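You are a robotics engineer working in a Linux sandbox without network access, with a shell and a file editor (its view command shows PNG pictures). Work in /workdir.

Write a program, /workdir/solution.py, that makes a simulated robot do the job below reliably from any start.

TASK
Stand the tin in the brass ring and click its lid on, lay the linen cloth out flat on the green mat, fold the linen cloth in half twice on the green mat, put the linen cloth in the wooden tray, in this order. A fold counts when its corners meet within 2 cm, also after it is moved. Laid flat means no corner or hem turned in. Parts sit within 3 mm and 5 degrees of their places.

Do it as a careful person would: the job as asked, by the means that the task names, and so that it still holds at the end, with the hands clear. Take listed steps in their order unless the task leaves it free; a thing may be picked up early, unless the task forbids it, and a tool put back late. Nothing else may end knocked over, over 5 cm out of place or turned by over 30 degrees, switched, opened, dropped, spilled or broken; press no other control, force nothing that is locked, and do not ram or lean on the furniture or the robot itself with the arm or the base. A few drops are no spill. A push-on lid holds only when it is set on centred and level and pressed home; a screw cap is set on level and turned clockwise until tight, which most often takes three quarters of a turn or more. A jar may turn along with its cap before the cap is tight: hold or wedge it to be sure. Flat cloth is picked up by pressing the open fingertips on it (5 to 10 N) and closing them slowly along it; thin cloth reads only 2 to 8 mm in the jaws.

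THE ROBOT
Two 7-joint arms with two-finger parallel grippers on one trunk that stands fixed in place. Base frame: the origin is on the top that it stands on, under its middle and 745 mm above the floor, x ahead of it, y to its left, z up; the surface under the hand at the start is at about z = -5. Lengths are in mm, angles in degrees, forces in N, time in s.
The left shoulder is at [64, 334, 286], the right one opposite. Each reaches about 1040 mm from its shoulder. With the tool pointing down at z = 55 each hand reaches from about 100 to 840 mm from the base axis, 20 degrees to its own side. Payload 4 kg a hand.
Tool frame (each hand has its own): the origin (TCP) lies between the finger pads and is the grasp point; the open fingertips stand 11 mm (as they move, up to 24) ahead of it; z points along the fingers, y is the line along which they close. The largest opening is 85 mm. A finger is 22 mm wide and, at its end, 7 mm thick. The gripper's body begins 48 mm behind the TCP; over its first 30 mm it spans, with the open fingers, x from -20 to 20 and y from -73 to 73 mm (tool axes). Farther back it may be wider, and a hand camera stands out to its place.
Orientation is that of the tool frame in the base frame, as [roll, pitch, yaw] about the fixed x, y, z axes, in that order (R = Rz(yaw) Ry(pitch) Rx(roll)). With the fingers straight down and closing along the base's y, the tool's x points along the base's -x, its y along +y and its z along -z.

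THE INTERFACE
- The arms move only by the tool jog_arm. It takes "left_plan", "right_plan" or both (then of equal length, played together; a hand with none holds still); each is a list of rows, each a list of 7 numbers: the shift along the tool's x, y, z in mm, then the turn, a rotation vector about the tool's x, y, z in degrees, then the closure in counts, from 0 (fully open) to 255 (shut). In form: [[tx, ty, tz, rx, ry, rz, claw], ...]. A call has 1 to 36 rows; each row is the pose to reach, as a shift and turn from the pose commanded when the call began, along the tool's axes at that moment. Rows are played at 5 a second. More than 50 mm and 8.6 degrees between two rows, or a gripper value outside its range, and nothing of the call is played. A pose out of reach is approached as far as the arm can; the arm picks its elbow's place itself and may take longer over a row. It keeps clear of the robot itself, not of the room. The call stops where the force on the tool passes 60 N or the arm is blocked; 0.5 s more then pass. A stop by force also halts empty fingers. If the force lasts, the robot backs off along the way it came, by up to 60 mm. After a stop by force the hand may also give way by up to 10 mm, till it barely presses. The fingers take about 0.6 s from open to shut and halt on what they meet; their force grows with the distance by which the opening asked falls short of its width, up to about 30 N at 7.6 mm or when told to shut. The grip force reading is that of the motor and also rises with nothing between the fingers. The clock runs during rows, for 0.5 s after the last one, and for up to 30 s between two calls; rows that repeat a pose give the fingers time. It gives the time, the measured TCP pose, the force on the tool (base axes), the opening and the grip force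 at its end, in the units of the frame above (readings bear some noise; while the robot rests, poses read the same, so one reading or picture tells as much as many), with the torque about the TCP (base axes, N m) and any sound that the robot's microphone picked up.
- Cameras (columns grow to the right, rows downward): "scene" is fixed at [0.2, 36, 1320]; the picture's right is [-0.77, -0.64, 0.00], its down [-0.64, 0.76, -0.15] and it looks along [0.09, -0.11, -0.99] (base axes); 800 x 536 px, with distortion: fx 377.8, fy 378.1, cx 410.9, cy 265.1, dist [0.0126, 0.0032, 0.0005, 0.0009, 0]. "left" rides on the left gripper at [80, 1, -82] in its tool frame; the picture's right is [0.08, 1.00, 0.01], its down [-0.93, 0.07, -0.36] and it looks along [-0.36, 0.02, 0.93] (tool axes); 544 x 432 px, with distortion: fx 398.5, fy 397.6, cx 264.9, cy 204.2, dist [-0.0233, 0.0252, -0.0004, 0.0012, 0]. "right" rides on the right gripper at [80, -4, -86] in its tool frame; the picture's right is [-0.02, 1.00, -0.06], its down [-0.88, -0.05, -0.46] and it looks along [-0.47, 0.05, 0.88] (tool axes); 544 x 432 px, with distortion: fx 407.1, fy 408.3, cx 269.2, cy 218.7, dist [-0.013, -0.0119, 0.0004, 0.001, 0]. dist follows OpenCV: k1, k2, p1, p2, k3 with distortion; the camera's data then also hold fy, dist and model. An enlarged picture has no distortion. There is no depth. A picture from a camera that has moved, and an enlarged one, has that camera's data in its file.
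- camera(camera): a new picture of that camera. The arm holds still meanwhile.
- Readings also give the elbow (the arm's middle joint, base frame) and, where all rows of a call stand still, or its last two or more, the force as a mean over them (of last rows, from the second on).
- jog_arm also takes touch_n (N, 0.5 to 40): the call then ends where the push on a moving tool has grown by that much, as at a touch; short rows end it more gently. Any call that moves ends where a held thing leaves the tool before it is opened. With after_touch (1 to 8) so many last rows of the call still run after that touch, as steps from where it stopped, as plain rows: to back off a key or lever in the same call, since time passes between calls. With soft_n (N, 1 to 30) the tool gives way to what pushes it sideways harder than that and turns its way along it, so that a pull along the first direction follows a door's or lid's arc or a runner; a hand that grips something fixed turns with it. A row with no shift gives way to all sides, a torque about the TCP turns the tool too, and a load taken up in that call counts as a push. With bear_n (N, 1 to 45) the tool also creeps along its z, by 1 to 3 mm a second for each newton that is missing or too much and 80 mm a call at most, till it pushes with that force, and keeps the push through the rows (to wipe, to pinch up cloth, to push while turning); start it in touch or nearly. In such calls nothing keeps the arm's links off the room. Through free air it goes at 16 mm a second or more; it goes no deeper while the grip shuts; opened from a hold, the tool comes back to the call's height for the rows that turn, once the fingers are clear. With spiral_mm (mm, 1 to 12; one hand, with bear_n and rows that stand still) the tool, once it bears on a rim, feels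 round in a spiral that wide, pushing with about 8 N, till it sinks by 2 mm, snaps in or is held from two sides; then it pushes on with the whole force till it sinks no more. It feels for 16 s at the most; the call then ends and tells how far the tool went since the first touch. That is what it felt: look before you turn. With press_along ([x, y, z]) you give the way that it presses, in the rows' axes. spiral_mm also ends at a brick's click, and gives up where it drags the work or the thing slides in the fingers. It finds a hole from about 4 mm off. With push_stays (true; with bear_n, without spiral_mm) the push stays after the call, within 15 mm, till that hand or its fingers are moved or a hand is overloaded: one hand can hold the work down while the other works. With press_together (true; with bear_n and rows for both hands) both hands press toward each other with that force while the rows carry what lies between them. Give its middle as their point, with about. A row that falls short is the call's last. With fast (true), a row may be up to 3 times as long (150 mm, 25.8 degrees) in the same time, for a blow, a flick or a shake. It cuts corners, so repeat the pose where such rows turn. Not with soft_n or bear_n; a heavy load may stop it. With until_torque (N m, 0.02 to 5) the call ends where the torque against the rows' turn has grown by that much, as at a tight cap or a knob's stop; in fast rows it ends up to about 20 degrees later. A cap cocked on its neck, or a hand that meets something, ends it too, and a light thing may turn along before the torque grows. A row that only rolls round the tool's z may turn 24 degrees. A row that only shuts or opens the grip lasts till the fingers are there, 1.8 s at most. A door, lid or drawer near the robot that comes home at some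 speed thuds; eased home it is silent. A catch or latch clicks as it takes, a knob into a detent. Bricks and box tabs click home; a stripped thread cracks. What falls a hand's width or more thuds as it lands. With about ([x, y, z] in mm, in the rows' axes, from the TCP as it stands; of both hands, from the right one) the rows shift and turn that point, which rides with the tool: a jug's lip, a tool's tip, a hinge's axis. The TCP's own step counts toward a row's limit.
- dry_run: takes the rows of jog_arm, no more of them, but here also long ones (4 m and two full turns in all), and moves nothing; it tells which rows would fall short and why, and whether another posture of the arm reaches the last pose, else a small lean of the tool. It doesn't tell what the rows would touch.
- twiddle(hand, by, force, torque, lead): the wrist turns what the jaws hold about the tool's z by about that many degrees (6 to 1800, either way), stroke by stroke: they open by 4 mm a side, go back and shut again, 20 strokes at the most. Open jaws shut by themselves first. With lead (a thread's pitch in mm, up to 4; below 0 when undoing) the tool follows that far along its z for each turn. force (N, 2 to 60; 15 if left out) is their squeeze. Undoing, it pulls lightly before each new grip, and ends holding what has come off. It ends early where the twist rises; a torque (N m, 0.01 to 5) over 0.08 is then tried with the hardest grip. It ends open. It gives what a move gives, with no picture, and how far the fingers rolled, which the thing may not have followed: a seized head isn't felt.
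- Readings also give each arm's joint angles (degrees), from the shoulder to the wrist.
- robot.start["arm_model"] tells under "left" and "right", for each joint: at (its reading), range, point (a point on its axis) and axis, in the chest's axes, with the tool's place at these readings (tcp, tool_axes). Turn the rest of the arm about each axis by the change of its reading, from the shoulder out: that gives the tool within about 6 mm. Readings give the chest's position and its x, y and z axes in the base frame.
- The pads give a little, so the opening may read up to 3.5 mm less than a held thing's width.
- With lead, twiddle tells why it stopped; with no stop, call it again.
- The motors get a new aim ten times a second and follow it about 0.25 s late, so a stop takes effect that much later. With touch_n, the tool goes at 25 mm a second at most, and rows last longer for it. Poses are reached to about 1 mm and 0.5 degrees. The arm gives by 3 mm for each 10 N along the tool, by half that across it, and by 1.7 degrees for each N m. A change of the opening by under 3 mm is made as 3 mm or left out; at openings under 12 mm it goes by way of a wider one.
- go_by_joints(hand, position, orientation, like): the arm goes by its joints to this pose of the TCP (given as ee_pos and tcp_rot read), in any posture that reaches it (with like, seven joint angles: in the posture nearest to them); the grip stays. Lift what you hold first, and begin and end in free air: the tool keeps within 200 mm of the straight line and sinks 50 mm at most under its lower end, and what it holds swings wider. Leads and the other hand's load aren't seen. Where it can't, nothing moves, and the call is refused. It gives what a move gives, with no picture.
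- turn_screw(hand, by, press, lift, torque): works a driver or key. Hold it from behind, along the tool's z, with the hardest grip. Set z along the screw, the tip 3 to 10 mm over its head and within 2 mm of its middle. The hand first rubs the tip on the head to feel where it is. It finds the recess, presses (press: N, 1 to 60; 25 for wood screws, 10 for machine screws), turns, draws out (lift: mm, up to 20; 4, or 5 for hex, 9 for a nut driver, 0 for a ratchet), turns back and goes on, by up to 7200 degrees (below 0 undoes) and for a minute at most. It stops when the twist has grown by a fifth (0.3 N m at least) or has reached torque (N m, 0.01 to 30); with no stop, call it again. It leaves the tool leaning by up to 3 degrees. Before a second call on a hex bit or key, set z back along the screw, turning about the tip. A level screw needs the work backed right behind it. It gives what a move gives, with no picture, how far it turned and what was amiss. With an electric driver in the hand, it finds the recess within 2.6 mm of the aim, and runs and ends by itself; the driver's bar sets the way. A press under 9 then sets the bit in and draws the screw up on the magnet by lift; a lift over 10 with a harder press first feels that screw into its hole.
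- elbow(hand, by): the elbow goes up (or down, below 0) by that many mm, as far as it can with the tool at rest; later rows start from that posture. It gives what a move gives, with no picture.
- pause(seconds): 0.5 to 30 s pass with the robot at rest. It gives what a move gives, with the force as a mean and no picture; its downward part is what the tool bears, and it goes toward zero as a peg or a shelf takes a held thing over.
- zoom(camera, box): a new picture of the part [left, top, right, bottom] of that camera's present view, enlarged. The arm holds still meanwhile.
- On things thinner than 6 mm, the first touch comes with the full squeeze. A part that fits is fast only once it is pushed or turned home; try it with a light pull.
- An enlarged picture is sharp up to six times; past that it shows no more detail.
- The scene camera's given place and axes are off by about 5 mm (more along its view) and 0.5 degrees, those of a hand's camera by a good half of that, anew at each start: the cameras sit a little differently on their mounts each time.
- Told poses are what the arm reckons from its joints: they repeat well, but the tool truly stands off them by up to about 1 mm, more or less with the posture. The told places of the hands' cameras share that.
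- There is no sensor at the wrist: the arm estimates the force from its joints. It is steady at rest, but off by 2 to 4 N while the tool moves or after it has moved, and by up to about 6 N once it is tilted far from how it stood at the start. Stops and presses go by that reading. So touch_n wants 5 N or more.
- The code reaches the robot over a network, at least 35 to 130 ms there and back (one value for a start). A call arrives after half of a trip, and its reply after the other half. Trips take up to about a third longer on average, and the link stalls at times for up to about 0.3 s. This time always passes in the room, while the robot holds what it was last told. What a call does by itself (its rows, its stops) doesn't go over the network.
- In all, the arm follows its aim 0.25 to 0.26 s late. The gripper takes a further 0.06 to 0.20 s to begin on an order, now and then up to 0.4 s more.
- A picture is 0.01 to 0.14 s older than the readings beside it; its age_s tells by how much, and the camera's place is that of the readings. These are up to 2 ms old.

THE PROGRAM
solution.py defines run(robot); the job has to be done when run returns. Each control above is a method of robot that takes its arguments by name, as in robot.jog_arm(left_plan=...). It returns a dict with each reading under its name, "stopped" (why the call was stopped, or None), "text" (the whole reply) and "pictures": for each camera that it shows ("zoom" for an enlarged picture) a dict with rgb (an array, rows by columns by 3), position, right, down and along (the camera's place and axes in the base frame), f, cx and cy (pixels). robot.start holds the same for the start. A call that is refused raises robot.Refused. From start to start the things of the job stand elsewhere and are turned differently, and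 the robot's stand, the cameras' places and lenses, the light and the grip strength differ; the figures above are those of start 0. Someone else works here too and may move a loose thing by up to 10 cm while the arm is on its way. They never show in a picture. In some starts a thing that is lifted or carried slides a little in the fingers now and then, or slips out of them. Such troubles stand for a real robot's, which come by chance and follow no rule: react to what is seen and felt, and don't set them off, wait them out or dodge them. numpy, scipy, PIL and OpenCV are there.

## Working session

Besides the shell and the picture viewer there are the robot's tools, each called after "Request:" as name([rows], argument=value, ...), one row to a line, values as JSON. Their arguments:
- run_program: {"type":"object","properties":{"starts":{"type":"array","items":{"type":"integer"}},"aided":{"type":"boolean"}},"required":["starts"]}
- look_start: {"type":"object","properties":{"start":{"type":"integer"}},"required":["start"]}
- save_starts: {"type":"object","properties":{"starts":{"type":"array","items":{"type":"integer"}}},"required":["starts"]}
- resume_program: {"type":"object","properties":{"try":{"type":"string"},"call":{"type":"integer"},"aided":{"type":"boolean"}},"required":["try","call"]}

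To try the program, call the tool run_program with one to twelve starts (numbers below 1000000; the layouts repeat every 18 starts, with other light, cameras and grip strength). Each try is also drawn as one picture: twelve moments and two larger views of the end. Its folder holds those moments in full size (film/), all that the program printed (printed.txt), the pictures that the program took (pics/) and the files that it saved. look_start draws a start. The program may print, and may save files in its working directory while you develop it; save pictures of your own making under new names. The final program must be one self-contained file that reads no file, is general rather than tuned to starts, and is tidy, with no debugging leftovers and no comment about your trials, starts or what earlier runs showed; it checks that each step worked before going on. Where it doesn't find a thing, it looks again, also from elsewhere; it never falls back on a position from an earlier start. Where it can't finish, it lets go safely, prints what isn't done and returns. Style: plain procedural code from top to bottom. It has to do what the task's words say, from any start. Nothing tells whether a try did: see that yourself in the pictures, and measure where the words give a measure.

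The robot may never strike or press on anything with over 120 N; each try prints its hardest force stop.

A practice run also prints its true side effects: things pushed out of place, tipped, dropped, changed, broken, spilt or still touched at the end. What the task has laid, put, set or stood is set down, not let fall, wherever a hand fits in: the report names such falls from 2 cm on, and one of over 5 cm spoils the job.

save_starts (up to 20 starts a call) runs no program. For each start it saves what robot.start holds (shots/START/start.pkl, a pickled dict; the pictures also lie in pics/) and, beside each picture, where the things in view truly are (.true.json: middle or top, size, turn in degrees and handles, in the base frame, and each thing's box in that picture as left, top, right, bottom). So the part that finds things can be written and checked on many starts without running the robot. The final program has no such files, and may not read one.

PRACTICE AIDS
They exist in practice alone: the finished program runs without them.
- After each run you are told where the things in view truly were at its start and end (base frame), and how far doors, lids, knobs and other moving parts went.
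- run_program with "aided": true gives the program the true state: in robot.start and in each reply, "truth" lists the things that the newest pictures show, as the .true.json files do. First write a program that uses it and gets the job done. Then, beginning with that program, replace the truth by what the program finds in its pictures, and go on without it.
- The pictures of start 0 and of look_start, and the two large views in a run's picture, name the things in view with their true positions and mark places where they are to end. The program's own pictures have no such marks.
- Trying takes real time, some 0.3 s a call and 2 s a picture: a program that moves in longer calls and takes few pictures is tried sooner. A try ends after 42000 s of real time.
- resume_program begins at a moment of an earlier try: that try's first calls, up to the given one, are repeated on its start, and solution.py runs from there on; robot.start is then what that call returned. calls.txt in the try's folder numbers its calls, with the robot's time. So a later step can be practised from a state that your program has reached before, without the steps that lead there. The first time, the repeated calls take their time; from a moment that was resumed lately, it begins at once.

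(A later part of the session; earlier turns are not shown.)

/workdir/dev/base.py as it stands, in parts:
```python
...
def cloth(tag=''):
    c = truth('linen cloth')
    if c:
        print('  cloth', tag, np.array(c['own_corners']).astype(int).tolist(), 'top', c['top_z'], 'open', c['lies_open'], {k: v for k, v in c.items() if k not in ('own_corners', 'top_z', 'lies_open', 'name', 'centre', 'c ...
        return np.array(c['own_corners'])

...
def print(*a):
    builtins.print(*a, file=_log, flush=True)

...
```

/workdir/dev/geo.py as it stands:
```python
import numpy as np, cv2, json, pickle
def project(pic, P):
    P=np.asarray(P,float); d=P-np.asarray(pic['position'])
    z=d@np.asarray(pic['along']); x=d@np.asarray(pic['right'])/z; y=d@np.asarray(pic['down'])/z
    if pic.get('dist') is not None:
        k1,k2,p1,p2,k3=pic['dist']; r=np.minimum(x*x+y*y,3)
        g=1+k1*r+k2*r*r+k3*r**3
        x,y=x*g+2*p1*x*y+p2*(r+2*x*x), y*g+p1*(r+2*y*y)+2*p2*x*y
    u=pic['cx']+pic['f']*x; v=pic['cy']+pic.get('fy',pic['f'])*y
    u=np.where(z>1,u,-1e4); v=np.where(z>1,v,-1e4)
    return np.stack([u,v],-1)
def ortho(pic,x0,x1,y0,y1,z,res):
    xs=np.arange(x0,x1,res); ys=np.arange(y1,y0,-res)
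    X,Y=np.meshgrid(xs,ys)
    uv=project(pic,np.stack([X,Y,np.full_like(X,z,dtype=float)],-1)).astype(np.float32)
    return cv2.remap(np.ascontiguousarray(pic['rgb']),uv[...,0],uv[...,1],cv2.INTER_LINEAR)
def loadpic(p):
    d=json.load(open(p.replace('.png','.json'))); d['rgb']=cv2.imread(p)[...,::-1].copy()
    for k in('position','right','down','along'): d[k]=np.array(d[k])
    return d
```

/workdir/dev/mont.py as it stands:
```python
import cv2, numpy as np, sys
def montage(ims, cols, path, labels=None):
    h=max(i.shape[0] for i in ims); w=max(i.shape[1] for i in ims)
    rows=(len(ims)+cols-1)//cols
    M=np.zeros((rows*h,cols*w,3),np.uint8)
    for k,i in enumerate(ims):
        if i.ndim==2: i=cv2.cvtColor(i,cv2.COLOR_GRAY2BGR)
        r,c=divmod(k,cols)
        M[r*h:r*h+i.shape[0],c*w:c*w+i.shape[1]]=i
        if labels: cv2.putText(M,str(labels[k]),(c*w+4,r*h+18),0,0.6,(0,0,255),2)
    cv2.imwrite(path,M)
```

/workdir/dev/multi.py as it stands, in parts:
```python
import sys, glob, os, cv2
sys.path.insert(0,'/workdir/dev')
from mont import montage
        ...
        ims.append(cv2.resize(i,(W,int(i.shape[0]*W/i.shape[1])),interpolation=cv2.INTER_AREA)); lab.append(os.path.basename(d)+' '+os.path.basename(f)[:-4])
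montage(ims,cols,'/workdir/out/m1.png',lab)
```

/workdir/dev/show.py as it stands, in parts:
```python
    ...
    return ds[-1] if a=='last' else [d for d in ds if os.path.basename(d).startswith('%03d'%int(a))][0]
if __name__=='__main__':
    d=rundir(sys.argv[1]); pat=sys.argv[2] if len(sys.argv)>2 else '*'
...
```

Request:
run_program(starts=[1,2,3,5,6,7,8,10,12,13,14,16], aided=true)

```text
start 1: the program ran to its end; ended at 109 s after 44 calls; force stops 0; side effects: linen is still touched; picture: runs/005_start1/film.png
truly, at the start (base frame, mm): wooden tray middle [588.0, -295.0, 5.0], turned 134.0 degrees; wax tin middle [569.0, -322.0, 15.0], turned 134.0 degrees; tin lid middle [515.0, -250.0, 5.0], turned 134.0 degrees; linen cloth middle [436.0, -510.0, 15.0], its own corners [[452.0, -484.0, -7.0], [451.0, -386.0, -3.0], [346.0, -565.0, -7.0], [467.0, -601.0, 3.0]], 27% lying open; green mat top [59.0, -36.0, -7.0], turned 134.0 degrees; wooden tray top [559.0, -265.0, -1.0], turned 134.0 degrees; spring quoin middle [434.0, -676.0, 10.0], turned 157.0 degrees; metal furniture bar middle [499.0, -657.0, 3.0], turned 127.0 degrees; letter i block middle [555.0, -537.0, 4.0], turned 110.0 degrees; wooden reglet middle [590.0, -638.0, 3.0], turned 151.0 degrees; star block middle [653.0, -540.0, 3.0], turned 112.0 degrees
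truly, at the end (base frame, mm): wooden tray middle [588.0, -295.0, 5.0], turned 134.0 degrees; wax tin middle [569.0, -322.0, 15.0], turned 134.0 degrees; tin lid middle [515.0, -250.0, 5.0], turned 134.0 degrees; linen cloth middle [362.0, -65.0, 11.0], its own corners [[355.0, -117.0, 13.0], [409.0, -23.0, 25.0], [199.0, 2.0, 22.0], [303.0, 58.0, 12.0]], 32% lying open; green mat top [59.0, -36.0, -7.0], turned 134.0 degrees; wooden tray top [559.0, -265.0, -1.0], turned 134.0 degrees; letter i block middle [555.0, -537.0, 4.0], turned 110.0 degrees; star block middle [653.0, -540.0, 3.0], turned 112.0 degrees

start 2: the program ran to its end; ended at 114 s after 44 calls; force stops 0; side effects: linen is still touched; picture: runs/005_start2/film.png
truly, at the start (base frame, mm): wooden tray middle [629.0, -328.0, 6.0], turned 125.0 degrees; wax tin middle [607.0, -351.0, 16.0], turned 125.0 degrees; tin lid middle [564.0, -272.0, 6.0], turned 125.0 degrees; linen cloth middle [490.0, -532.0, 14.0], its own corners [[518.0, -520.0, -6.0], [517.0, -413.0, 9.0], [377.0, -574.0, -6.0], [512.0, -599.0, -6.0]], 25% lying open; green mat top [139.0, -99.0, -7.0], turned 132.0 degrees; wooden tray top [605.0, -294.0, 0.0], turned 125.0 degrees; letter i block middle [626.0, -632.0, 4.0], turned 113.0 degrees; metal furniture bar middle [547.0, -702.0, 4.0], turned 148.0 degrees; star block middle [716.0, -613.0, 5.0], turned 105.0 degrees; wooden reglet middle [659.0, -722.0, 3.0], turned 111.0 degrees; spring quoin middle [534.0, -799.0, 11.0], turned 86.0 degrees; letter b block middle [749.0, -675.0, 5.0], turned 112.0 degrees; type chase middle [803.0, -833.0, 5.0], turned 133.0 degrees
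truly, at the end (base frame, mm): wooden tray middle [629.0, -328.0, 6.0], turned 125.0 degrees; wax tin middle [607.0, -351.0, 16.0], turned 125.0 degrees; tin lid middle [564.0, -272.0, 6.0], turned 125.0 degrees; linen cloth middle [376.0, -47.0, 11.0], its own corners [[437.0, -178.0, 25.0], [364.0, -78.0, 6.0], [219.0, 109.0, 0.0], [353.0, -84.0, -6.0]], 29% lying open; green mat top [139.0, -99.0, -7.0], turned 132.0 degrees; wooden tray top [605.0, -294.0, 0.0], turned 125.0 degrees

start 3: the program ran to its end; ended at 69 s after 45 calls; force stops 0; side effects: none; picture: runs/005_start3/film.png
truly, at the start (base frame, mm): wooden tray middle [683.0, -161.0, 8.0], turned 149.0 degrees; wax tin middle [672.0, -189.0, 17.0], turned 149.0 degrees; tin lid middle [604.0, -136.0, 8.0], turned 149.0 degrees; linen cloth middle [493.0, -361.0, 17.0], its own corners [[508.0, -340.0, -4.0], [500.0, -236.0, 10.0], [395.0, -400.0, -4.0], [558.0, -458.0, -4.0]], 27% lying open; green mat top [123.0, -26.0, -4.0], turned 145.0 degrees; wooden tray top [650.0, -141.0, 2.0], turned 149.0 degrees
truly, at the end (base frame, mm): wooden tray middle [683.0, -161.0, 8.0], turned 149.0 degrees; wax tin middle [672.0, -189.0, 17.0], turned 149.0 degrees; tin lid middle [604.0, -136.0, 8.0], turned 149.0 degrees; linen cloth middle [410.0, -47.0, 13.0], its own corners [[503.0, -64.0, -4.0], [459.0, 37.0, 2.0], [382.0, -29.0, -4.0], [346.0, 44.0, -4.0]], 26% lying open; green mat top [123.0, -26.0, -4.0], turned 145.0 degrees; wooden tray top [650.0, -141.0, 2.0], turned 149.0 degrees

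start 5: the program ran to its end; ended at 113 s after 44 calls; force stops 0; side effects: none; picture: runs/005_start5/film.png
truly, at the start (base frame, mm): wooden tray middle [606.0, -463.0, 4.0], turned 131.0 degrees; wax tin middle [588.0, -484.0, 12.0], turned 131.0 degrees; tin lid middle [543.0, -418.0, 4.0], turned 131.0 degrees; linen cloth middle [386.0, -656.0, 11.0], its own corners [[420.0, -635.0, -7.0], [411.0, -532.0, 19.0], [271.0, -677.0, -7.0], [414.0, -756.0, -7.0]], 27% lying open; green mat top [107.0, -165.0, -7.0], turned 130.0 degrees; wooden tray top [583.0, -436.0, -1.0], turned 131.0 degrees; letter i block middle [561.0, -643.0, 5.0], turned 159.0 degrees; wooden reglet middle [545.0, -733.0, 3.0], turned 156.0 degrees; star block middle [664.0, -702.0, 5.0], turned 172.0 degrees
truly, at the end (base frame, mm): wooden tray middle [606.0, -463.0, 4.0], turned 131.0 degrees; wax tin middle [588.0, -484.0, 12.0], turned 131.0 degrees; tin lid middle [543.0, -418.0, 4.0], turned 131.0 degrees; linen cloth middle [280.0, -39.0, 15.0], its own corners [[227.0, 125.0, -7.0], [260.0, 34.0, -7.0], [347.0, -188.0, -6.0], [243.0, 1.0, -7.0]], 28% lying open; green mat top [107.0, -165.0, -7.0], turned 130.0 degrees; wooden tray top [583.0, -436.0, -1.0], turned 131.0 degrees; letter i block middle [561.0, -643.0, 5.0], turned 159.0 degrees; wooden reglet middle [545.0, -733.0, 3.0], turned 156.0 degrees; star block middle [664.0, -702.0, 5.0], turned 172.0 degrees

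start 6: the program ran to its end; ended at 112 s after 44 calls; force stops 0; side effects: linen is still touched; picture: runs/005_start6/film.png
truly, at the start (base frame, mm): wooden tray middle [743.0, -280.0, 4.0], turned 138.0 degrees; wax tin middle [726.0, -307.0, 13.0], turned 138.0 degrees; tin lid middle [669.0, -240.0, 4.0], turned 138.0 degrees; linen cloth middle [573.0, -529.0, 10.0], its own corners [[606.0, -514.0, -8.0], [633.0, -403.0, 8.0], [483.0, -568.0, -8.0], [584.0, -673.0, -8.0]], 30% lying open; green mat top [176.0, -103.0, -8.0], turned 142.0 degrees; wooden tray top [714.0, -254.0, -2.0], turned 138.0 degrees
truly, at the end (base frame, mm): wooden tray middle [743.0, -280.0, 4.0], turned 138.0 degrees; wax tin middle [726.0, -307.0, 13.0], turned 138.0 degrees; tin lid middle [669.0, -240.0, 4.0], turned 138.0 degrees; linen cloth middle [434.0, -50.0, 2.0], its own corners [[536.0, -161.0, 13.0], [387.0, -76.0, -8.0], [306.0, 78.0, -8.0], [351.0, -56.0, -8.0]], 32% lying open; green mat top [176.0, -103.0, -8.0], turned 142.0 degrees; wooden tray top [714.0, -254.0, -2.0], turned 138.0 degrees; letter i block middle [749.0, -516.0, 4.0], turned 172.0 degrees; star block middle [806.0, -513.0, 4.0], turned -166.0 degrees

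start 7: the program ran to its end; ended at 103 s after 44 calls; force stops 0; side effects: linen is still touched; picture: runs/005_start7/film.png
truly, at the start (base frame, mm): wooden tray middle [578.0, -338.0, 10.0], turned 135.0 degrees; wax tin middle [560.0, -363.0, 19.0], turned 135.0 degrees; tin lid middle [508.0, -296.0, 10.0], turned 135.0 degrees; linen cloth middle [355.0, -462.0, 21.0], its own corners [[385.0, -455.0, -1.0], [392.0, -357.0, -1.0], [260.0, -506.0, -1.0], [355.0, -572.0, -1.0]], 27% lying open; green mat top [57.0, -70.0, -2.0], turned 132.0 degrees; wooden tray top [551.0, -311.0, 4.0], turned 135.0 degrees; letter i block middle [577.0, -566.0, 9.0], turned 169.0 degrees; wooden reglet middle [560.0, -661.0, 8.0], turned 144.0 degrees; metal furniture bar middle [500.0, -695.0, 8.0], turned 121.0 degrees; star block middle [604.0, -628.0, 9.0], turned 132.0 degrees; spring quoin middle [438.0, -757.0, 16.0], turned 88.0 degrees; letter b block middle [674.0, -620.0, 10.0], turned 157.0 degrees
truly, at the end (base frame, mm): wooden tray middle [578.0, -338.0, 10.0], turned 135.0 degrees; wax tin middle [560.0, -363.0, 19.0], turned 135.0 degrees; tin lid middle [508.0, -296.0, 10.0], turned 135.0 degrees; linen cloth middle [320.0, -72.0, 8.0], its own corners [[399.0, -197.0, 19.0], [322.0, 39.0, 7.0], [318.0, 83.0, 15.0], [281.0, -17.0, 31.0]], 30% lying open; green mat top [57.0, -70.0, -2.0], turned 132.0 degrees; wooden tray top [551.0, -311.0, 4.0], turned 135.0 degrees; letter i block middle [577.0, -566.0, 9.0], turned 169.0 degrees

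start 8: the program ran to its end; ended at 113 s after 44 calls; force stops 0; side effects: linen is still touched; picture: runs/005_start8/film.png
truly, at the start (base frame, mm): wooden tray middle [542.0, -462.0, 7.0], turned 127.0 degrees; wax tin middle [521.0, -484.0, 16.0], turned 127.0 degrees; tin lid middle [478.0, -411.0, 7.0], turned 127.0 degrees; linen cloth middle [301.0, -586.0, 16.0], its own corners [[329.0, -569.0, -4.0], [347.0, -467.0, 3.0], [199.0, -608.0, -4.0], [257.0, -715.0, -4.0]], 31% lying open; green mat top [81.0, -131.0, -5.0], turned 123.0 degrees; wooden tray top [518.0, -432.0, 2.0], turned 127.0 degrees; letter i block middle [512.0, -685.0, 6.0], turned 83.0 degrees
truly, at the end (base frame, mm): wooden tray middle [542.0, -462.0, 7.0], turned 127.0 degrees; wax tin middle [521.0, -484.0, 16.0], turned 127.0 degrees; tin lid middle [478.0, -411.0, 7.0], turned 127.0 degrees; linen cloth middle [335.0, -152.0, 5.0], its own corners [[388.0, -293.0, 19.0], [385.0, -43.0, -3.0], [224.0, -6.0, -4.0], [392.0, -48.0, 19.0]], 44% lying open; green mat top [81.0, -131.0, -5.0], turned 123.0 degrees; wooden tray top [518.0, -432.0, 2.0], turned 127.0 degrees; letter i block middle [512.0, -685.0, 6.0], turned 83.0 degrees

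start 10: the program ran to its end; ended at 113 s after 44 calls; force stops 0; side effects: linen is still touched; picture: runs/005_start10/film.png
truly, at the start (base frame, mm): wooden tray middle [495.0, -425.0, 12.0], turned 128.0 degrees; wax tin middle [474.0, -448.0, 21.0], turned 128.0 degrees; tin lid middle [428.0, -372.0, 12.0], turned 128.0 degrees; linen cloth middle [252.0, -601.0, 22.0], its own corners [[280.0, -612.0, 0.0], [328.0, -510.0, 14.0], [151.0, -623.0, 0.0], [274.0, -681.0, 0.0]], 23% lying open; green mat top [24.0, -88.0, -1.0], turned 123.0 degrees; wooden tray top [471.0, -393.0, 6.0], turned 128.0 degrees; letter i block middle [406.0, -661.0, 11.0], turned 155.0 degrees; wooden reglet middle [387.0, -721.0, 9.0], turned 147.0 degrees; star block middle [502.0, -705.0, 11.0], turned 101.0 degrees; spring quoin middle [308.0, -780.0, 17.0], turned 109.0 degrees
truly, at the end (base frame, mm): wooden tray middle [495.0, -425.0, 12.0], turned 128.0 degrees; wax tin middle [474.0, -448.0, 21.0], turned 128.0 degrees; tin lid middle [428.0, -372.0, 12.0], turned 128.0 degrees; linen cloth middle [294.0, -97.0, 13.0], its own corners [[337.0, -253.0, 26.0], [168.0, -89.0, 23.0], [186.0, 26.0, 0.0], [193.0, -53.0, 32.0]], 41% lying open; green mat top [24.0, -88.0, -1.0], turned 123.0 degrees; wooden tray top [471.0, -393.0, 6.0], turned 128.0 degrees

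start 12: the program ran to its end; ended at 117 s after 44 calls; force stops 0; side effects: linen is still touched; picture: runs/005_start12/film.png
truly, at the start (base frame, mm): wooden tray middle [540.0, -444.0, 5.0], turned 124.0 degrees; wax tin middle [518.0, -465.0, 14.0], turned 124.0 degrees; tin lid middle [478.0, -388.0, 5.0], turned 124.0 degrees; linen cloth middle [331.0, -637.0, 13.0], its own corners [[353.0, -601.0, -6.0], [351.0, -508.0, 10.0], [254.0, -707.0, 6.0], [360.0, -739.0, -6.0]], 28% lying open; green mat top [35.0, -116.0, -7.0], turned 128.0 degrees; wooden tray top [518.0, -412.0, -1.0], turned 124.0 degrees; letter i block middle [470.0, -654.0, 5.0], turned 130.0 degrees; metal furniture bar middle [431.0, -726.0, 3.0], turned 118.0 degrees; star block middle [573.0, -693.0, 6.0], turned 163.0 degrees; wooden reglet middle [504.0, -770.0, 3.0], turned 115.0 degrees; spring quoin middle [419.0, -870.0, 10.0], turned 138.0 degrees
truly, at the end (base frame, mm): wooden tray middle [540.0, -444.0, 5.0], turned 124.0 degrees; wax tin middle [518.0, -465.0, 14.0], turned 124.0 degrees; tin lid middle [478.0, -388.0, 5.0], turned 124.0 degrees; linen cloth middle [318.0, -127.0, 3.0], its own corners [[382.0, -285.0, 20.0], [265.0, -120.0, -6.0], [208.0, 63.0, -5.0], [208.0, -110.0, -6.0]], 36% lying open; green mat top [35.0, -116.0, -7.0], turned 128.0 degrees; wooden tray top [518.0, -412.0, -1.0], turned 124.0 degrees; letter i block middle [470.0, -654.0, 5.0], turned 130.0 degrees; metal furniture bar middle [431.0, -726.0, 3.0], turned 118.0 degrees; star block middle [573.0, -693.0, 6.0], turned 163.0 degrees

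start 13: the program ran to its end; ended at 117 s after 44 calls; force stops 0; side effects: linen is still touched; picture: runs/005_start13/film.png
truly, at the start (base frame, mm): wooden tray middle [533.0, -450.0, 11.0], turned 120.0 degrees; wax tin middle [508.0, -470.0, 21.0], turned 120.0 degrees; tin lid middle [472.0, -388.0, 11.0], turned 120.0 degrees; linen cloth middle [267.0, -613.0, 18.0], its own corners [[292.0, -585.0, -1.0], [297.0, -495.0, 13.0], [195.0, -688.0, -1.0], [305.0, -673.0, -1.0]], 26% lying open; green mat top [61.0, -109.0, -1.0], turned 123.0 degrees; wooden tray top [512.0, -415.0, 5.0], turned 120.0 degrees; letter i block middle [490.0, -692.0, 10.0], turned 132.0 degrees; star block middle [572.0, -707.0, 10.0], turned 111.0 degrees
truly, at the end (base frame, mm): wooden tray middle [533.0, -450.0, 11.0], turned 120.0 degrees; wax tin middle [508.0, -470.0, 21.0], turned 120.0 degrees; tin lid middle [472.0, -388.0, 11.0], turned 120.0 degrees; linen cloth middle [345.0, -153.0, 7.0], its own corners [[363.0, -269.0, -1.0], [310.0, -240.0, 1.0], [329.0, 61.0, 31.0], [234.0, -89.0, 15.0]], 40% lying open; green mat top [61.0, -109.0, -1.0], turned 123.0 degrees; wooden tray top [512.0, -415.0, 5.0], turned 120.0 degrees; letter i block middle [490.0, -692.0, 10.0], turned 132.0 degrees

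start 14: the program ran to its end; ended at 117 s after 44 calls; force stops 0; side effects: linen is still touched; picture: runs/005_start14/film.png
truly, at the start (base frame, mm): wooden tray middle [628.0, -475.0, 7.0], turned 128.0 degrees; wax tin middle [608.0, -502.0, 17.0], turned 128.0 degrees; tin lid middle [560.0, -424.0, 7.0], turned 128.0 degrees; linen cloth middle [424.0, -641.0, 14.0], its own corners [[449.0, -617.0, -5.0], [435.0, -523.0, 13.0], [332.0, -717.0, -5.0], [484.0, -691.0, -5.0]], 27% lying open; green mat top [120.0, -165.0, -6.0], turned 129.0 degrees; wooden tray top [603.0, -443.0, 1.0], turned 128.0 degrees; letter i block middle [537.0, -673.0, 5.0], turned 84.0 degrees; wooden reglet middle [556.0, -779.0, 4.0], turned 129.0 degrees; spring quoin middle [439.0, -847.0, 11.0], turned -180.0 degrees; metal furniture bar middle [533.0, -862.0, 5.0], turned 114.0 degrees; star block middle [679.0, -723.0, 7.0], turned 141.0 degrees; letter b block middle [673.0, -828.0, 6.0], turned 89.0 degrees
truly, at the end (base frame, mm): wooden tray middle [628.0, -475.0, 7.0], turned 128.0 degrees; wax tin middle [608.0, -502.0, 17.0], turned 128.0 degrees; tin lid middle [560.0, -424.0, 7.0], turned 128.0 degrees; linen cloth middle [433.0, -211.0, 2.0], its own corners [[388.0, -50.0, 1.0], [379.0, -252.0, -4.0], [334.0, -308.0, -5.0], [317.0, -93.0, 3.0]], 42% lying open; green mat top [120.0, -165.0, -6.0], turned 129.0 degrees; wooden tray top [603.0, -443.0, 1.0], turned 128.0 degrees; letter i block middle [537.0, -673.0, 5.0], turned 84.0 degrees

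start 16: the program ran to its end; ended at 115 s after 44 calls; force stops 0; side effects: linen is still touched; picture: runs/005_start16/film.png
truly, at the start (base frame, mm): wooden tray middle [658.0, -556.0, 3.0], turned 125.0 degrees; wax tin middle [636.0, -577.0, 12.0], turned 125.0 degrees; tin lid middle [595.0, -501.0, 3.0], turned 125.0 degrees; linen cloth middle [443.0, -681.0, 11.0], its own corners [[457.0, -765.0, -7.0], [475.0, -554.0, -9.0], [439.0, -618.0, -9.0], [463.0, -734.0, -9.0]], 25% lying open; green mat top [127.0, -156.0, -9.0], turned 125.0 degrees; wooden tray top [636.0, -524.0, -3.0], turned 125.0 degrees; letter i block middle [528.0, -686.0, 2.0], turned 136.0 degrees; star block middle [592.0, -784.0, 3.0], turned 109.0 degrees; spring quoin middle [408.0, -848.0, 8.0], turned 72.0 degrees; wooden reglet middle [553.0, -828.0, 0.0], turned 112.0 degrees; metal furniture bar middle [493.0, -852.0, 1.0], turned 120.0 degrees; letter b block middle [661.0, -817.0, 2.0], turned 145.0 degrees
truly, at the end (base frame, mm): wooden tray middle [658.0, -556.0, 3.0], turned 125.0 degrees; wax tin middle [636.0, -577.0, 12.0], turned 125.0 degrees; tin lid middle [595.0, -501.0, 3.0], turned 125.0 degrees; linen cloth middle [382.0, -176.0, -4.0], its own corners [[459.0, -324.0, 8.0], [344.0, -173.0, -9.0], [192.0, -53.0, -9.0], [301.0, -127.0, -9.0]], 34% lying open; green mat top [127.0, -156.0, -9.0], turned 125.0 degrees; wooden tray top [636.0, -524.0, -3.0], turned 125.0 degrees; letter i block middle [528.0, -686.0, 2.0], turned 136.0 degrees
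```

```bash
cd /workdir; cat runs/005_start1/log.txt | cut -c1-220; grep -h "reach\|short" runs/005*/log.txt | cut -c1-200 | sort | uniq -c; for d in runs/005*; do grep "^view" $d/log.txt | tail -1 | cut -c1-30; done
```

```text
frame 134.0 357.4333468834565 -461.16434234550417
  cloth  [[452, -484, -7], [451, -386, -3], [346, -565, -7], [467, -601, 3]] top 73.0 open 0.27 {}
view r t 3.3 rt 4 [485.5, -479.7, 347.6, 34.3, -10.0, -5.9, 0.0] F [-2.0, 0.5, 0.9] w 85.0 0.0 J [-3, 26, 19, 68, 1, 95, -125]
    {'stopped': "stopped in row 6 (right hand): the force on the tool changed by as much as was asked; the commanded pose now lies on the row's line, as far along a
down r t 9.4 rt 22 [408.2, -481.8, 14.8, 156.5, -0.0, -0.3, 105.0] F [-2.9, 0.0, 2.9] w 50.3 0.3 J [-49, 46, -38, 118, 52, 34, -49]
pinch r t 12.8 rt 42 [408.2, -482.0, 17.9, 156.3, -0.2, -0.5, 255.0] F [-1.9, -1.1, 6.8] w 2.3 20.3 J [-50, 45, -38, 118, 52, 34, -49]
  cloth hang [[161, 246, 143], [33, 171, 281], [96, 131, 273], [152, 211, 146]] top 394.0 open 0.19 {}
dragged r t 23.4 rt 108 [428.1, -158.5, 33.0, 220.0, -0.2, -0.1, 255.0] F [-1.3, -1.3, 3.3] w 2.3 20.8 J [-10, 52, -54, 113, 59, 49, -38]
  cloth dragged [[369, 28, -7], [287, -157, -7], [342, -142, 0], [345, 32, 5]] top 56.0 open 0.35 {}
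view l t 31.2 rt 121 [318.2, 41.5, 478.7, 44.1, -8.8, -8.0, 0.0] F [-0.2, 0.3, 0.8] w 85.0 0.0 J [42, 12, 4, 62, -13, 107, 95]
  cloth  [[369, 29, -7], [288, -158, -7], [338, -153, -3], [342, 35, 2]] top 46.0 open 0.36 {}
    {'stopped': "stopped in row 6 (right hand): the force on the tool changed by as much as was asked; the commanded pose now lies on the row's line, as far along a
down r t 40.9 rt 133 [351.9, 17.6, 17.8, 298.6, 0.1, -0.0, 147.0] F [-0.5, -0.7, 2.7] w 35.5 0.1 J [13, 65, -65, 104, 68, 62, 13]
pinch r t 44.7 rt 145 [352.2, 17.8, 18.7, 298.4, 0.2, -0.1, 255.0] F [-1.3, -0.5, 5.4] w 2.0 33.8 J [14, 64, -65, 103, 68, 62, 13]
  cloth hang [[65, 216, 335], [131, 253, 274], [120, 119, 106], [75, 206, 124]] top 432.0 open 0.16 {}
dragged r t 54.0 rt 177 [427.6, -159.8, 33.1, 310.2, 0.1, 0.1, 255.0] F [-2.0, -0.2, 2.1] w 2.0 33.6 J [2, 43, -33, 114, 40, 35, 68]
  cloth dragged [[405, -46, -5], [416, -38, -5], [268, -54, 19], [233, 7, 39]] top 57.0 open 0.33 {}
view l t 56.6 rt 187 [290.0, 69.8, 458.4, 43.8, -8.5, -8.0, 0.0] F [-0.6, 0.5, 0.2] w 85.0 0.0 J [39, 6, 1, 74, -12, 102, 96]
  cloth hang [[115, 207, 332], [43, 142, 291], [96, 243, 101], [94, 176, 125]] top 432.0 open 0.13 {}
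dragged r t 72.0 rt 254 [426.2, -159.1, 32.0, 130.3, 0.1, -0.1, 255.0] F [-1.6, -1.2, 0.6] w 2.0 33.9 J [18, 38, -10, 114, 13, 28, -87]
  cloth dragged [[422, -90, -5], [283, -104, -6], [247, 122, 5], [233, -4, -7]] top 50.0 open 0.36 {}
view l t 74.5 rt 266 [289.7, 71.2, 459.0, 43.7, -8.5, -8.3, 0.0] F [-0.8, 1.6, 0.7] w 85.0 0.1 J [39, 5, 1, 74, -12, 102, 96]
  cloth hang [[94, 239, 329], [161, 171, 287], [17, 253, 105], [106, 191, 134]] top 434.0 open 0.15 {}
dragged r t 88.4 rt 324 [424.9, -161.7, 34.0, 219.8, 0.1, -0.2, 255.0] F [-1.9, -1.1, 0.6] w 2.0 33.8 J [13, 39, -17, 114, 22, 30, -6]
  cloth dragged [[469, -59, 0], [347, -38, -3], [174, 31, -3], [257, 14, 5]] top 57.0 open 0.33 {}
view l t 91.0 rt 334 [290.9, 69.0, 458.4, 44.0, -8.8, -8.0, 0.0] F [1.0, 0.6, -1.0] w 85.0 0.0 J [39, 6, 1, 74, -12, 102, 96]
  cloth hang [[65, 192, 334], [93, 261, 274], [70, 152, 105], [134, 243, 138]] top 435.0 open 0.16 {}
dragged r t 104.1 rt 385 [430.0, -158.5, 34.1, 340.1, -0.0, 0.2, 255.0] F [-2.1, -0.7, 2.0] w 2.0 33.7 J [8, 40, -24, 113, 29, 32, 108]
  cloth dragged [[356, -117, 13], [410, -22, 25], [199, 2, 22], [304, 59, 14]] top 46.0 open 0.32 {}
view l t 105.9 rt 392 [288.1, 68.3, 459.8, 44.1, -7.9, -7.9, 0.0] F [-0.3, 1.0, -0.7] w 85.0 0.0 J [39, 5, 0, 74, -11, 102, 95]
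      1     {'left hand out of reach, approached as far as the arm can': 'row 9 (row 9: joint 6 at its end (1 is at the shoulder); short by 41.0 mm and 3.0 degrees)'}
      1     {'left hand out of reach, approached as far as the arm can': 'row 9 (row 9: joint 6 at its end (1 is at the shoulder); short by 45.0 mm and 4.0 degrees)'}
      1     {'right hand out of reach, approached as far as the arm can': 'row 1 (row 1: joint 1 at its end (1 is at the shoulder); short by 12.0 mm and 1.0 degrees)'}
      1     {'right hand out of reach, approached as far as the arm can': 'row 1 (row 1: joint 1 at its end (1 is at the shoulder); short by 24.0 mm and 0.0 degrees)'}
      1     {'right hand out of reach, approached as far as the arm can': 'row 1 (row 1: joint 1 at its end (1 is at the shoulder); short by 33.0 mm and 1.0 degrees)'}
      1     {'right hand out of reach, approached as far as the arm can': 'row 1 (row 1: joint 1 at its end (1 is at the shoulder); short by 7.0 mm and 1.0 degrees)'}
      1     {'right hand out of reach, approached as far as the arm can': 'row 11 (row 11: joint 1 at its end (1 is at the shoulder); short by 28.0 mm and 4.0 degrees)'}
      1     {'right hand out of reach, approached as far as the arm can': 'row 16 (row 16: joint 1 at its end (1 is at the shoulder); short by 3.0 mm and 1.0 degrees)'}
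      1     {'right hand out of reach, approached as far as the arm can': 'row 17 (row 17: joint 1 at its end (1 is at the shoulder); short by 17.0 mm and 1.0 degrees)'}
      1     {'right hand out of reach, approached as far as the arm can': 'row 3 (row 3: joint 1 at its end (1 is at the shoulder); short by 10.0 mm and 0.0 degrees)'}
      1     {'right hand out of reach, approached as far as the arm can': 'row 3 (row 3: joint 1 at its end (1 is at the shoulder); short by 11.0 mm and 1.0 degrees)'}
      1     {'right hand out of reach, approached as far as the arm can': 'row 3 (row 3: joint 1 at its end (1 is at the shoulder); short by 21.0 mm and 0.0 degrees)'}
      1     {'right hand out of reach, approached as far as the arm can': 'row 3 (row 3: joint 1 at its end (1 is at the shoulder); short by 31.0 mm and 0.0 degrees)'}
      1     {'right hand out of reach, approached as far as the arm can': 'row 3 (row 3: joint 1 at its end (1 is at the shoulder); short by 36.0 mm and 0.0 degrees)'}
      1     {'right hand out of reach, approached as far as the arm can': 'row 3 (row 3: joint 1 at its end (1 is at the shoulder); short by 37.0 mm and 0.0 degrees)'}
      1     {'right hand out of reach, approached as far as the arm can': 'row 6 (row 6: joint 1 at its end (1 is at the shoulder); short by 23.0 mm and 1.0 degrees)'}
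view l t 105.9 rt 392 [288.1, 
view l t 110.3 rt 418 [257.3, 
view l t 113.6 rt 399 [293.1, 
view l t 113.4 rt 434 [299.4, 
view l t 114.3 rt 283 [357.6, 
view l t 111.5 rt 395 [368.0, 
view l t 111.4 rt 380 [327.9, 
view l t 66.8 rt 115 [312.9, 1
view l t 109.4 rt 228 [346.5, 
view l t 108.9 rt 404 [387.3, 
view l t 100.1 rt 376 [294.0, 
view l t 109.3 rt 376 [316.1, 
```

```bash
cd /workdir; cat > dev/snaps.py <<'E'
import sys, glob, os, cv2, pickle, numpy as np
sys.path.insert(0,'/workdir/dev')
from mont import montage
from geo import *
def corners(d):
    for t in d['last'].get('truth',[]):
        if t['name']=='linen cloth': return np.array(t['own_corners']), t
    return None, None
def draw(d, size=320, span=560):
    C,t=corners(d); pic=d['pic']
    c=np.array(t['centre']) if t else np.array([330,-110])
    res=span/size; x0,y1=c[0]-span/2,c[1]+span/2
    o=ortho(pic,x0,x0+span,y1-span,y1,d['S']['z0'],res/2)[...,::-1].copy()
    o=cv2.resize(o,(size,size),interpolation=cv2.INTER_AREA)
    if C is not None:
        for k,p in enumerate(C):
            P=pic['position']; p=P+(p-P)*(P[2]-d['S']['z0'])/(P[2]-p[2])
            cv2.circle(o,(int((p[0]-x0)/res),int((y1-p[1])/res)),4,[(0,0,255),(0,200,255),(255,0,255),(255,0,0)][k],1)
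    return o
if __name__=='__main__':
    tags=sys.argv[2].split(','); cols=int(sys.argv[3]); ims=[];lab=[]
    span=float(sys.argv[4]) if len(sys.argv)>4 else 560
    for f in sorted(glob.glob('/workdir/runs/%s/snap*.pkl'%sys.argv[1])):
        d=pickle.load(open(f,'rb'))
        if d['tag'] in tags:
            ims.append(draw(d,1600//cols,span)); lab.append(f.split('start')[1].replace('/snap',' ')[:-4])
    montage(ims,cols,'/workdir/out/m1.png',lab)
E
python3 dev/snaps.py '005_start[1-7]' free,held 5; grep -l "joint 1" runs/005*/log.txt; grep -h "^view r\|^down\|^dragged" runs/005_start{7,10,13}/log.txt | sed 's/F \[.*J/J/'
```

```text
runs/005_start3/log.txt
view r t 2.2 rt 4 [402.6, -426.9, 352.9, 35.5, -9.5, -7.2, 0.0] J [17, 13, 33, 87, 3, 90, -129]
down r t 7.7 rt 26 [329.0, -433.2, 21.5, 159.2, 0.2, 0.2, 105.0] J [-34, 34, -17, 136, 41, 14, -41]
dragged r t 25.7 rt 129 [421.3, -207.6, 40.1, 219.8, -0.1, -0.1, 255.0] J [-15, 47, -50, 117, 55, 43, -31]
down r t 40.3 rt 151 [275.5, 62.7, 22.2, 289.8, -0.1, 0.4, 147.0] J [26, 60, -59, 105, 63, 55, -4]
dragged r t 52.6 rt 187 [423.1, -205.5, 40.2, 309.7, -0.2, 0.4, 255.0] J [-23, 59, -68, 116, 68, 58, 48]
dragged r t 68.4 rt 248 [420.4, -205.6, 37.7, 130.2, -0.2, 0.4, 255.0] J [5, 37, -19, 118, 24, 28, -91]
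dragged r t 83.3 rt 311 [422.5, -203.5, 38.8, 220.1, -0.3, 0.3, 255.0] J [-13, 46, -47, 117, 52, 41, -28]
dragged r t 97.6 rt 366 [420.3, -205.2, 37.5, 339.8, -0.3, 0.3, 255.0] J [-22, 59, -68, 117, 68, 58, 78]
view r t 3.0 rt 5 [313.1, -591.8, 347.0, 5.2, -12.1, -1.8, 0.0] J [-8, 14, 40, 86, 1, 89, -127]
down r t 9.0 rt 30 [230.5, -568.9, 21.8, 125.7, -0.1, -0.2, 105.0] J [-67, 34, -16, 135, 39, 15, -39]
dragged r t 27.8 rt 156 [351.6, -264.9, 40.8, 219.8, -0.1, 0.2, 255.0] J [-25, 43, -53, 132, 64, 37, -38]
down r t 44.5 rt 176 [337.0, -61.4, 23.4, 277.5, 0.2, 0.0, 147.0] J [6, 57, -61, 117, 68, 52, -9]
dragged r t 56.6 rt 214 [352.2, -262.4, 37.7, 309.8, 0.2, 0.1, 255.0] J [-30, 52, -65, 132, 72, 49, 43]
dragged r t 74.5 rt 283 [353.1, -260.9, 38.9, 130.2, 0.0, 0.0, 255.0] J [3, 31, -14, 133, 23, 18, -86]
dragged r t 89.2 rt 338 [350.7, -261.0, 37.5, 219.8, 0.2, 0.1, 255.0] J [-23, 43, -52, 132, 65, 36, -39]
dragged r t 107.2 rt 407 [354.7, -259.8, 38.2, 340.3, 0.0, 0.1, 255.0] J [-31, 55, -69, 132, 73, 53, 73]
view r t 2.5 rt 4 [326.8, -606.6, 353.5, 6.0, -11.9, -1.3, 0.0] J [6, 26, 71, 82, -13, 93, -110]
down r t 8.2 rt 25 [244.9, -579.9, 21.5, 126.6, -0.0, -0.1, 105.0] J [-60, 34, -9, 132, 20, 15, -20]
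dragged r t 23.2 rt 112 [392.6, -288.5, 40.5, 219.9, 0.1, 0.1, 255.0] J [-24, 41, -44, 126, 53, 34, -20]
down r t 37.5 rt 138 [338.5, -105.9, 23.0, 297.1, -0.1, -0.0, 147.0] J [2, 52, -56, 122, 66, 45, 16]
dragged r t 55.9 rt 198 [391.4, -285.6, 37.6, 309.7, 0.1, -0.0, 255.0] J [-33, 51, -61, 126, 67, 48, 56]
dragged r t 74.8 rt 275 [392.8, -287.3, 39.7, 130.2, 0.1, -0.1, 255.0] J [-4, 33, -14, 127, 21, 22, -78]
dragged r t 91.7 rt 348 [391.1, -286.0, 39.4, 219.7, -0.1, 0.1, 255.0] J [-26, 42, -47, 126, 56, 36, -24]
dragged r t 110.2 rt 422 [391.7, -286.1, 38.8, 340.1, 0.1, -0.0, 255.0] J [-37, 59, -71, 126, 72, 58, 82]
```

View /workdir/out/m1.png

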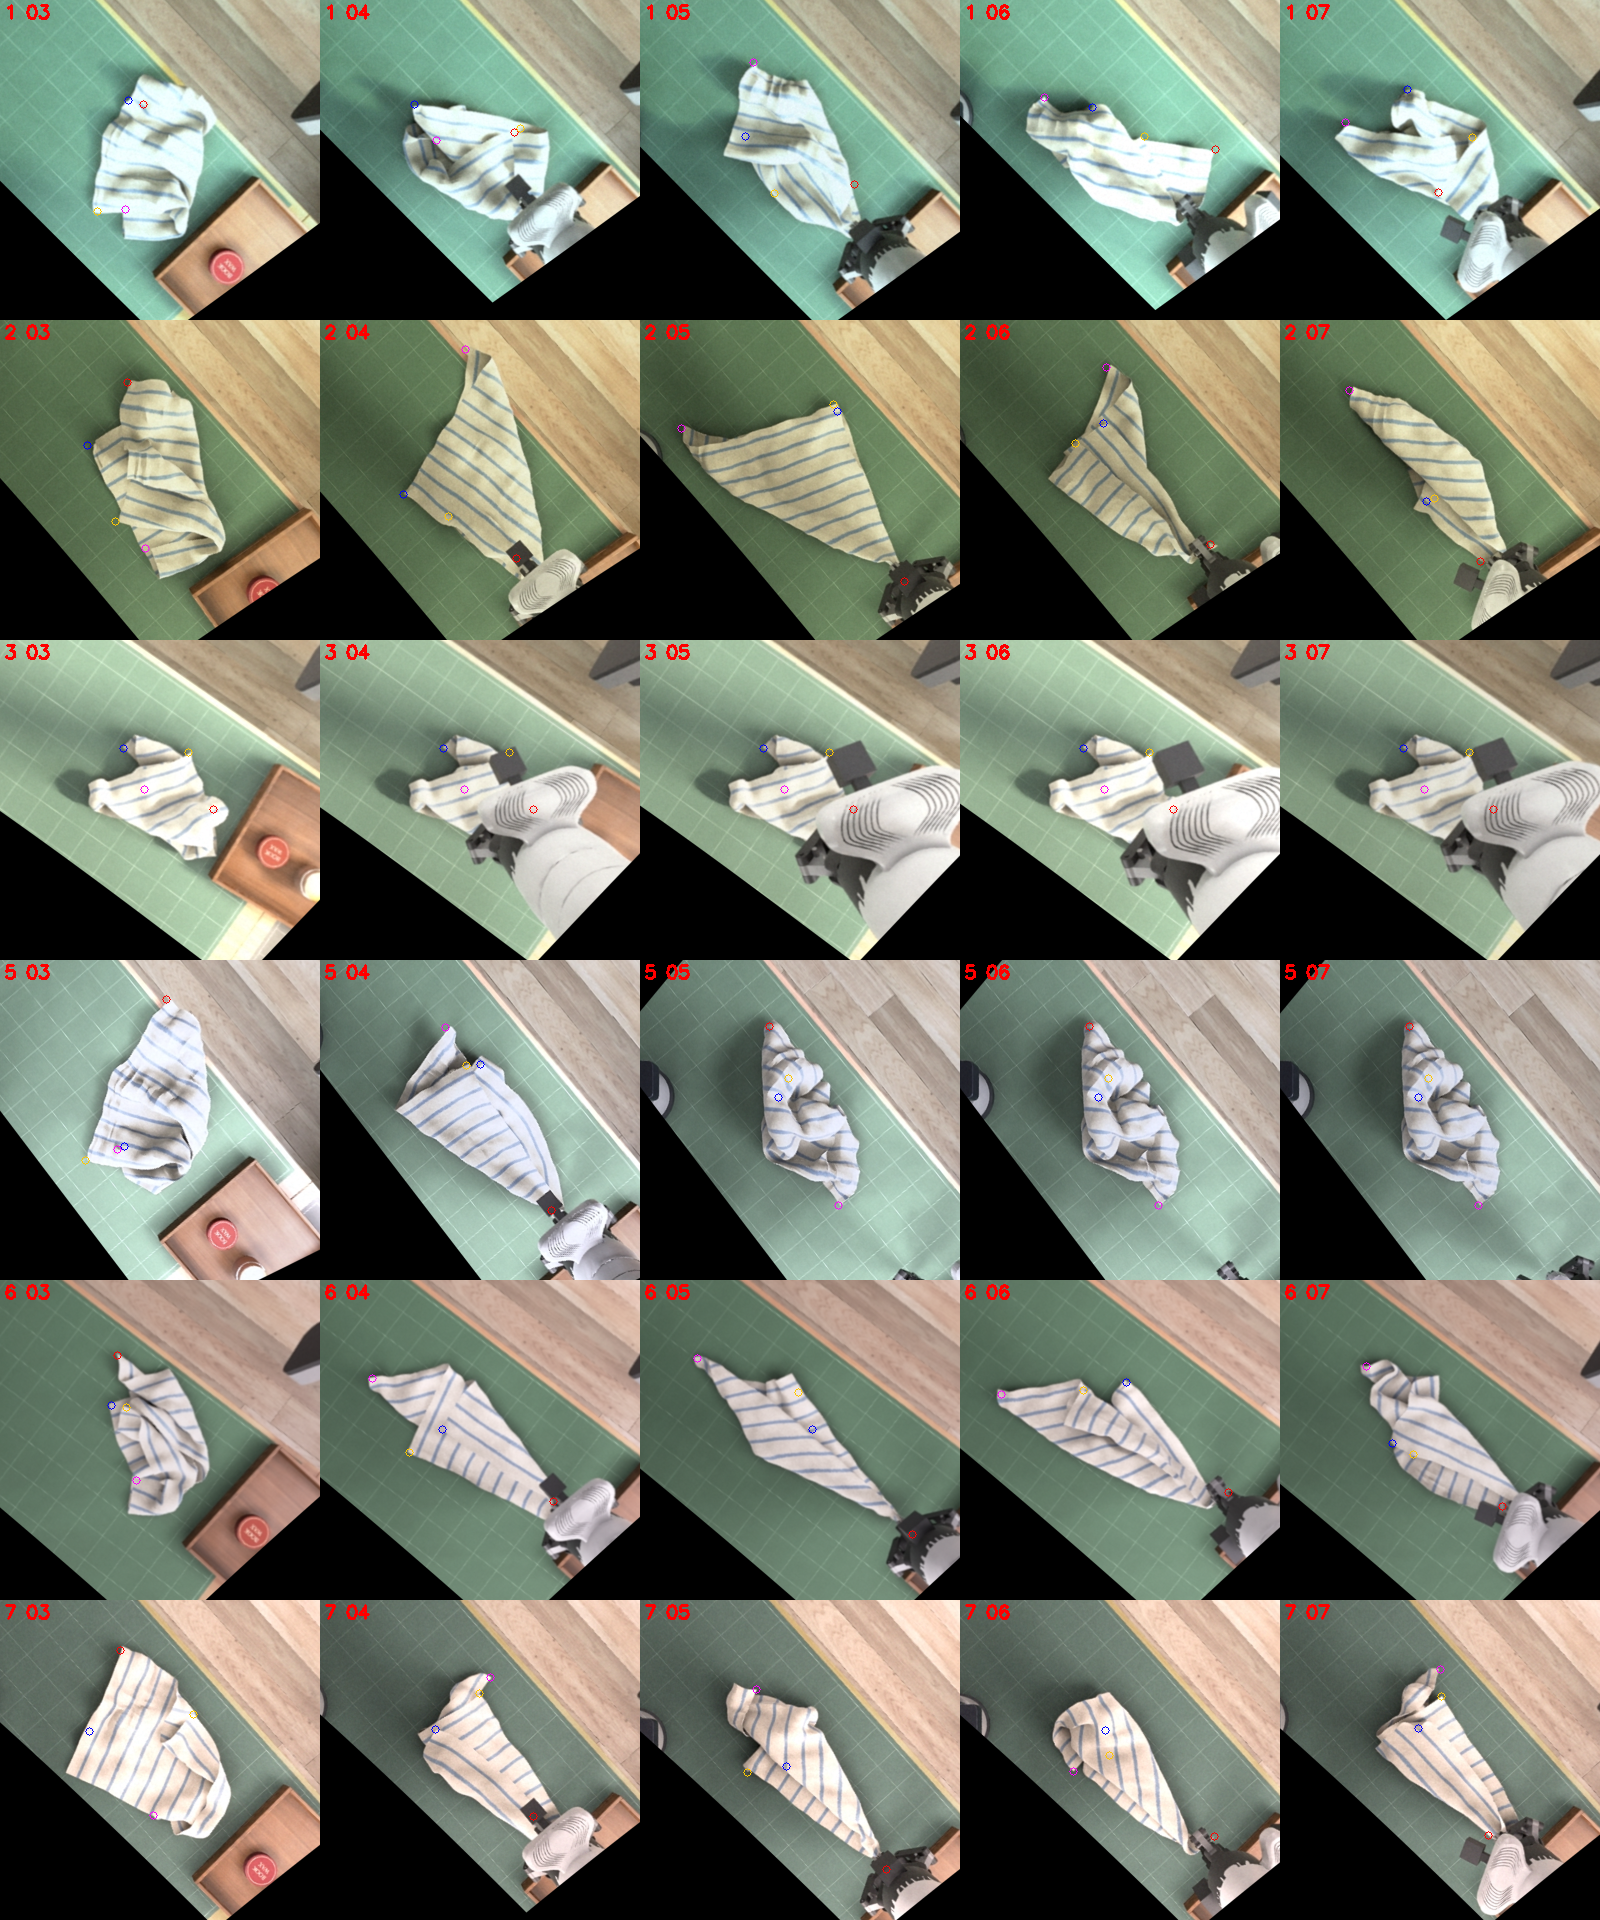

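```bash
cd /workdir; python3 -c "
import pickle
for i in range(18):
    s=pickle.load(open(f'shots/{i}/start.pkl','rb')); print(i,[int(x) for x in s['left_joint angles']],[int(x) for x in s['right_joint angles']], [int(s['pictures'][c]['f']) for c in ('left','right','scene')])
"
cat > dev/t1.py <<'E'
from snaps import *
ims=[]
for f in sorted(glob.glob('/workdir/runs/005*/snap03.pkl')):
    d=pickle.load(open(f,'rb'))
    rgb=d['pic']['rgb']; L=np.log(cv2.GaussianBlur(rgb.astype(np.float32),(0,0),0.8)+8)
    g=L[...,1]-0.65*L[...,0]-0.35*L[...,2]
    a=cv2.resize(rgb[...,::-1],(266,211),interpolation=cv2.INTER_AREA)
    b=cv2.resize(cv2.applyColorMap(np.clip((g+0.1)*500,0,255).astype(np.uint8),cv2.COLORMAP_JET),(266,211),interpolation=cv2.INTER_AREA)
    ims+=[a,b]
montage(ims,6,'/workdir/out/m1.png')
E
cd dev; python3 t1.py
```

```text
0 [49, 22, 3, 84, -1, 73, 134] [20, 13, 53, 94, -10, 78, -145] [398, 407, 377]
1 [47, 38, 0, 60, 0, 81, 133] [-11, 13, 28, 85, -6, 83, -140] [384, 356, 385]
2 [37, 45, -1, 39, 1, 95, 141] [-8, 35, 34, 74, -19, 76, -136] [404, 347, 444]
3 [39, 22, -9, 87, 3, 70, 131] [115, -31, 71, 103, 29, 88, 131] [356, 358, 470]
4 [54, 27, 3, 62, -1, 90, 128] [-13, 9, 25, 109, -4, 62, -139] [350, 369, 472]
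5 [44, 27, -8, 82, 4, 70, 126] [-10, 12, 29, 94, -6, 75, -139] [352, 380, 573]
6 [34, 43, -5, 43, 4, 92, 141] [-4, 8, 27, 96, -4, 75, -147] [365, 365, 505]
7 [51, 24, 2, 67, 0, 87, 130] [3, 21, 40, 92, -14, 71, -139] [395, 375, 435]
8 [37, 46, -3, 32, 2, 101, 140] [29, 16, 64, 89, -15, 83, -143] [425, 358, 561]
9 [40, 49, 1, 28, -1, 101, 140] [-31, 22, 11, 80, -4, 77, -136] [325, 378, 428]
10 [37, 23, -12, 86, 5, 70, 128] [2, 7, 35, 95, -4, 78, -146] [383, 400, 402]
11 [54, 21, 10, 74, -3, 84, 135] [-3, 21, 40, 79, -13, 83, -136] [377, 340, 413]
12 [45, 25, -5, 82, 2, 72, 129] [-22, 15, 19, 81, -5, 84, -137] [363, 399, 432]
13 [51, 38, 10, 55, -6, 86, 137] [34, 20, 77, 87, -19, 87, -137] [373, 360, 528]
14 [56, 26, 10, 79, -4, 74, 133] [-31, 22, 12, 83, -5, 74, -135] [399, 354, 501]
15 [32, 40, -2, 40, 1, 99, 145] [47, 23, 89, 103, -24, 77, -132] [329, 330, 330]
16 [38, 45, 0, 43, 0, 91, 142] [-27, 26, 15, 83, -7, 71, -136] [321, 330, 368]
17 [32, 42, -8, 38, 5, 98, 142] [33, 7, 58, 97, -6, 78, -154] [387, 436, 569]
```

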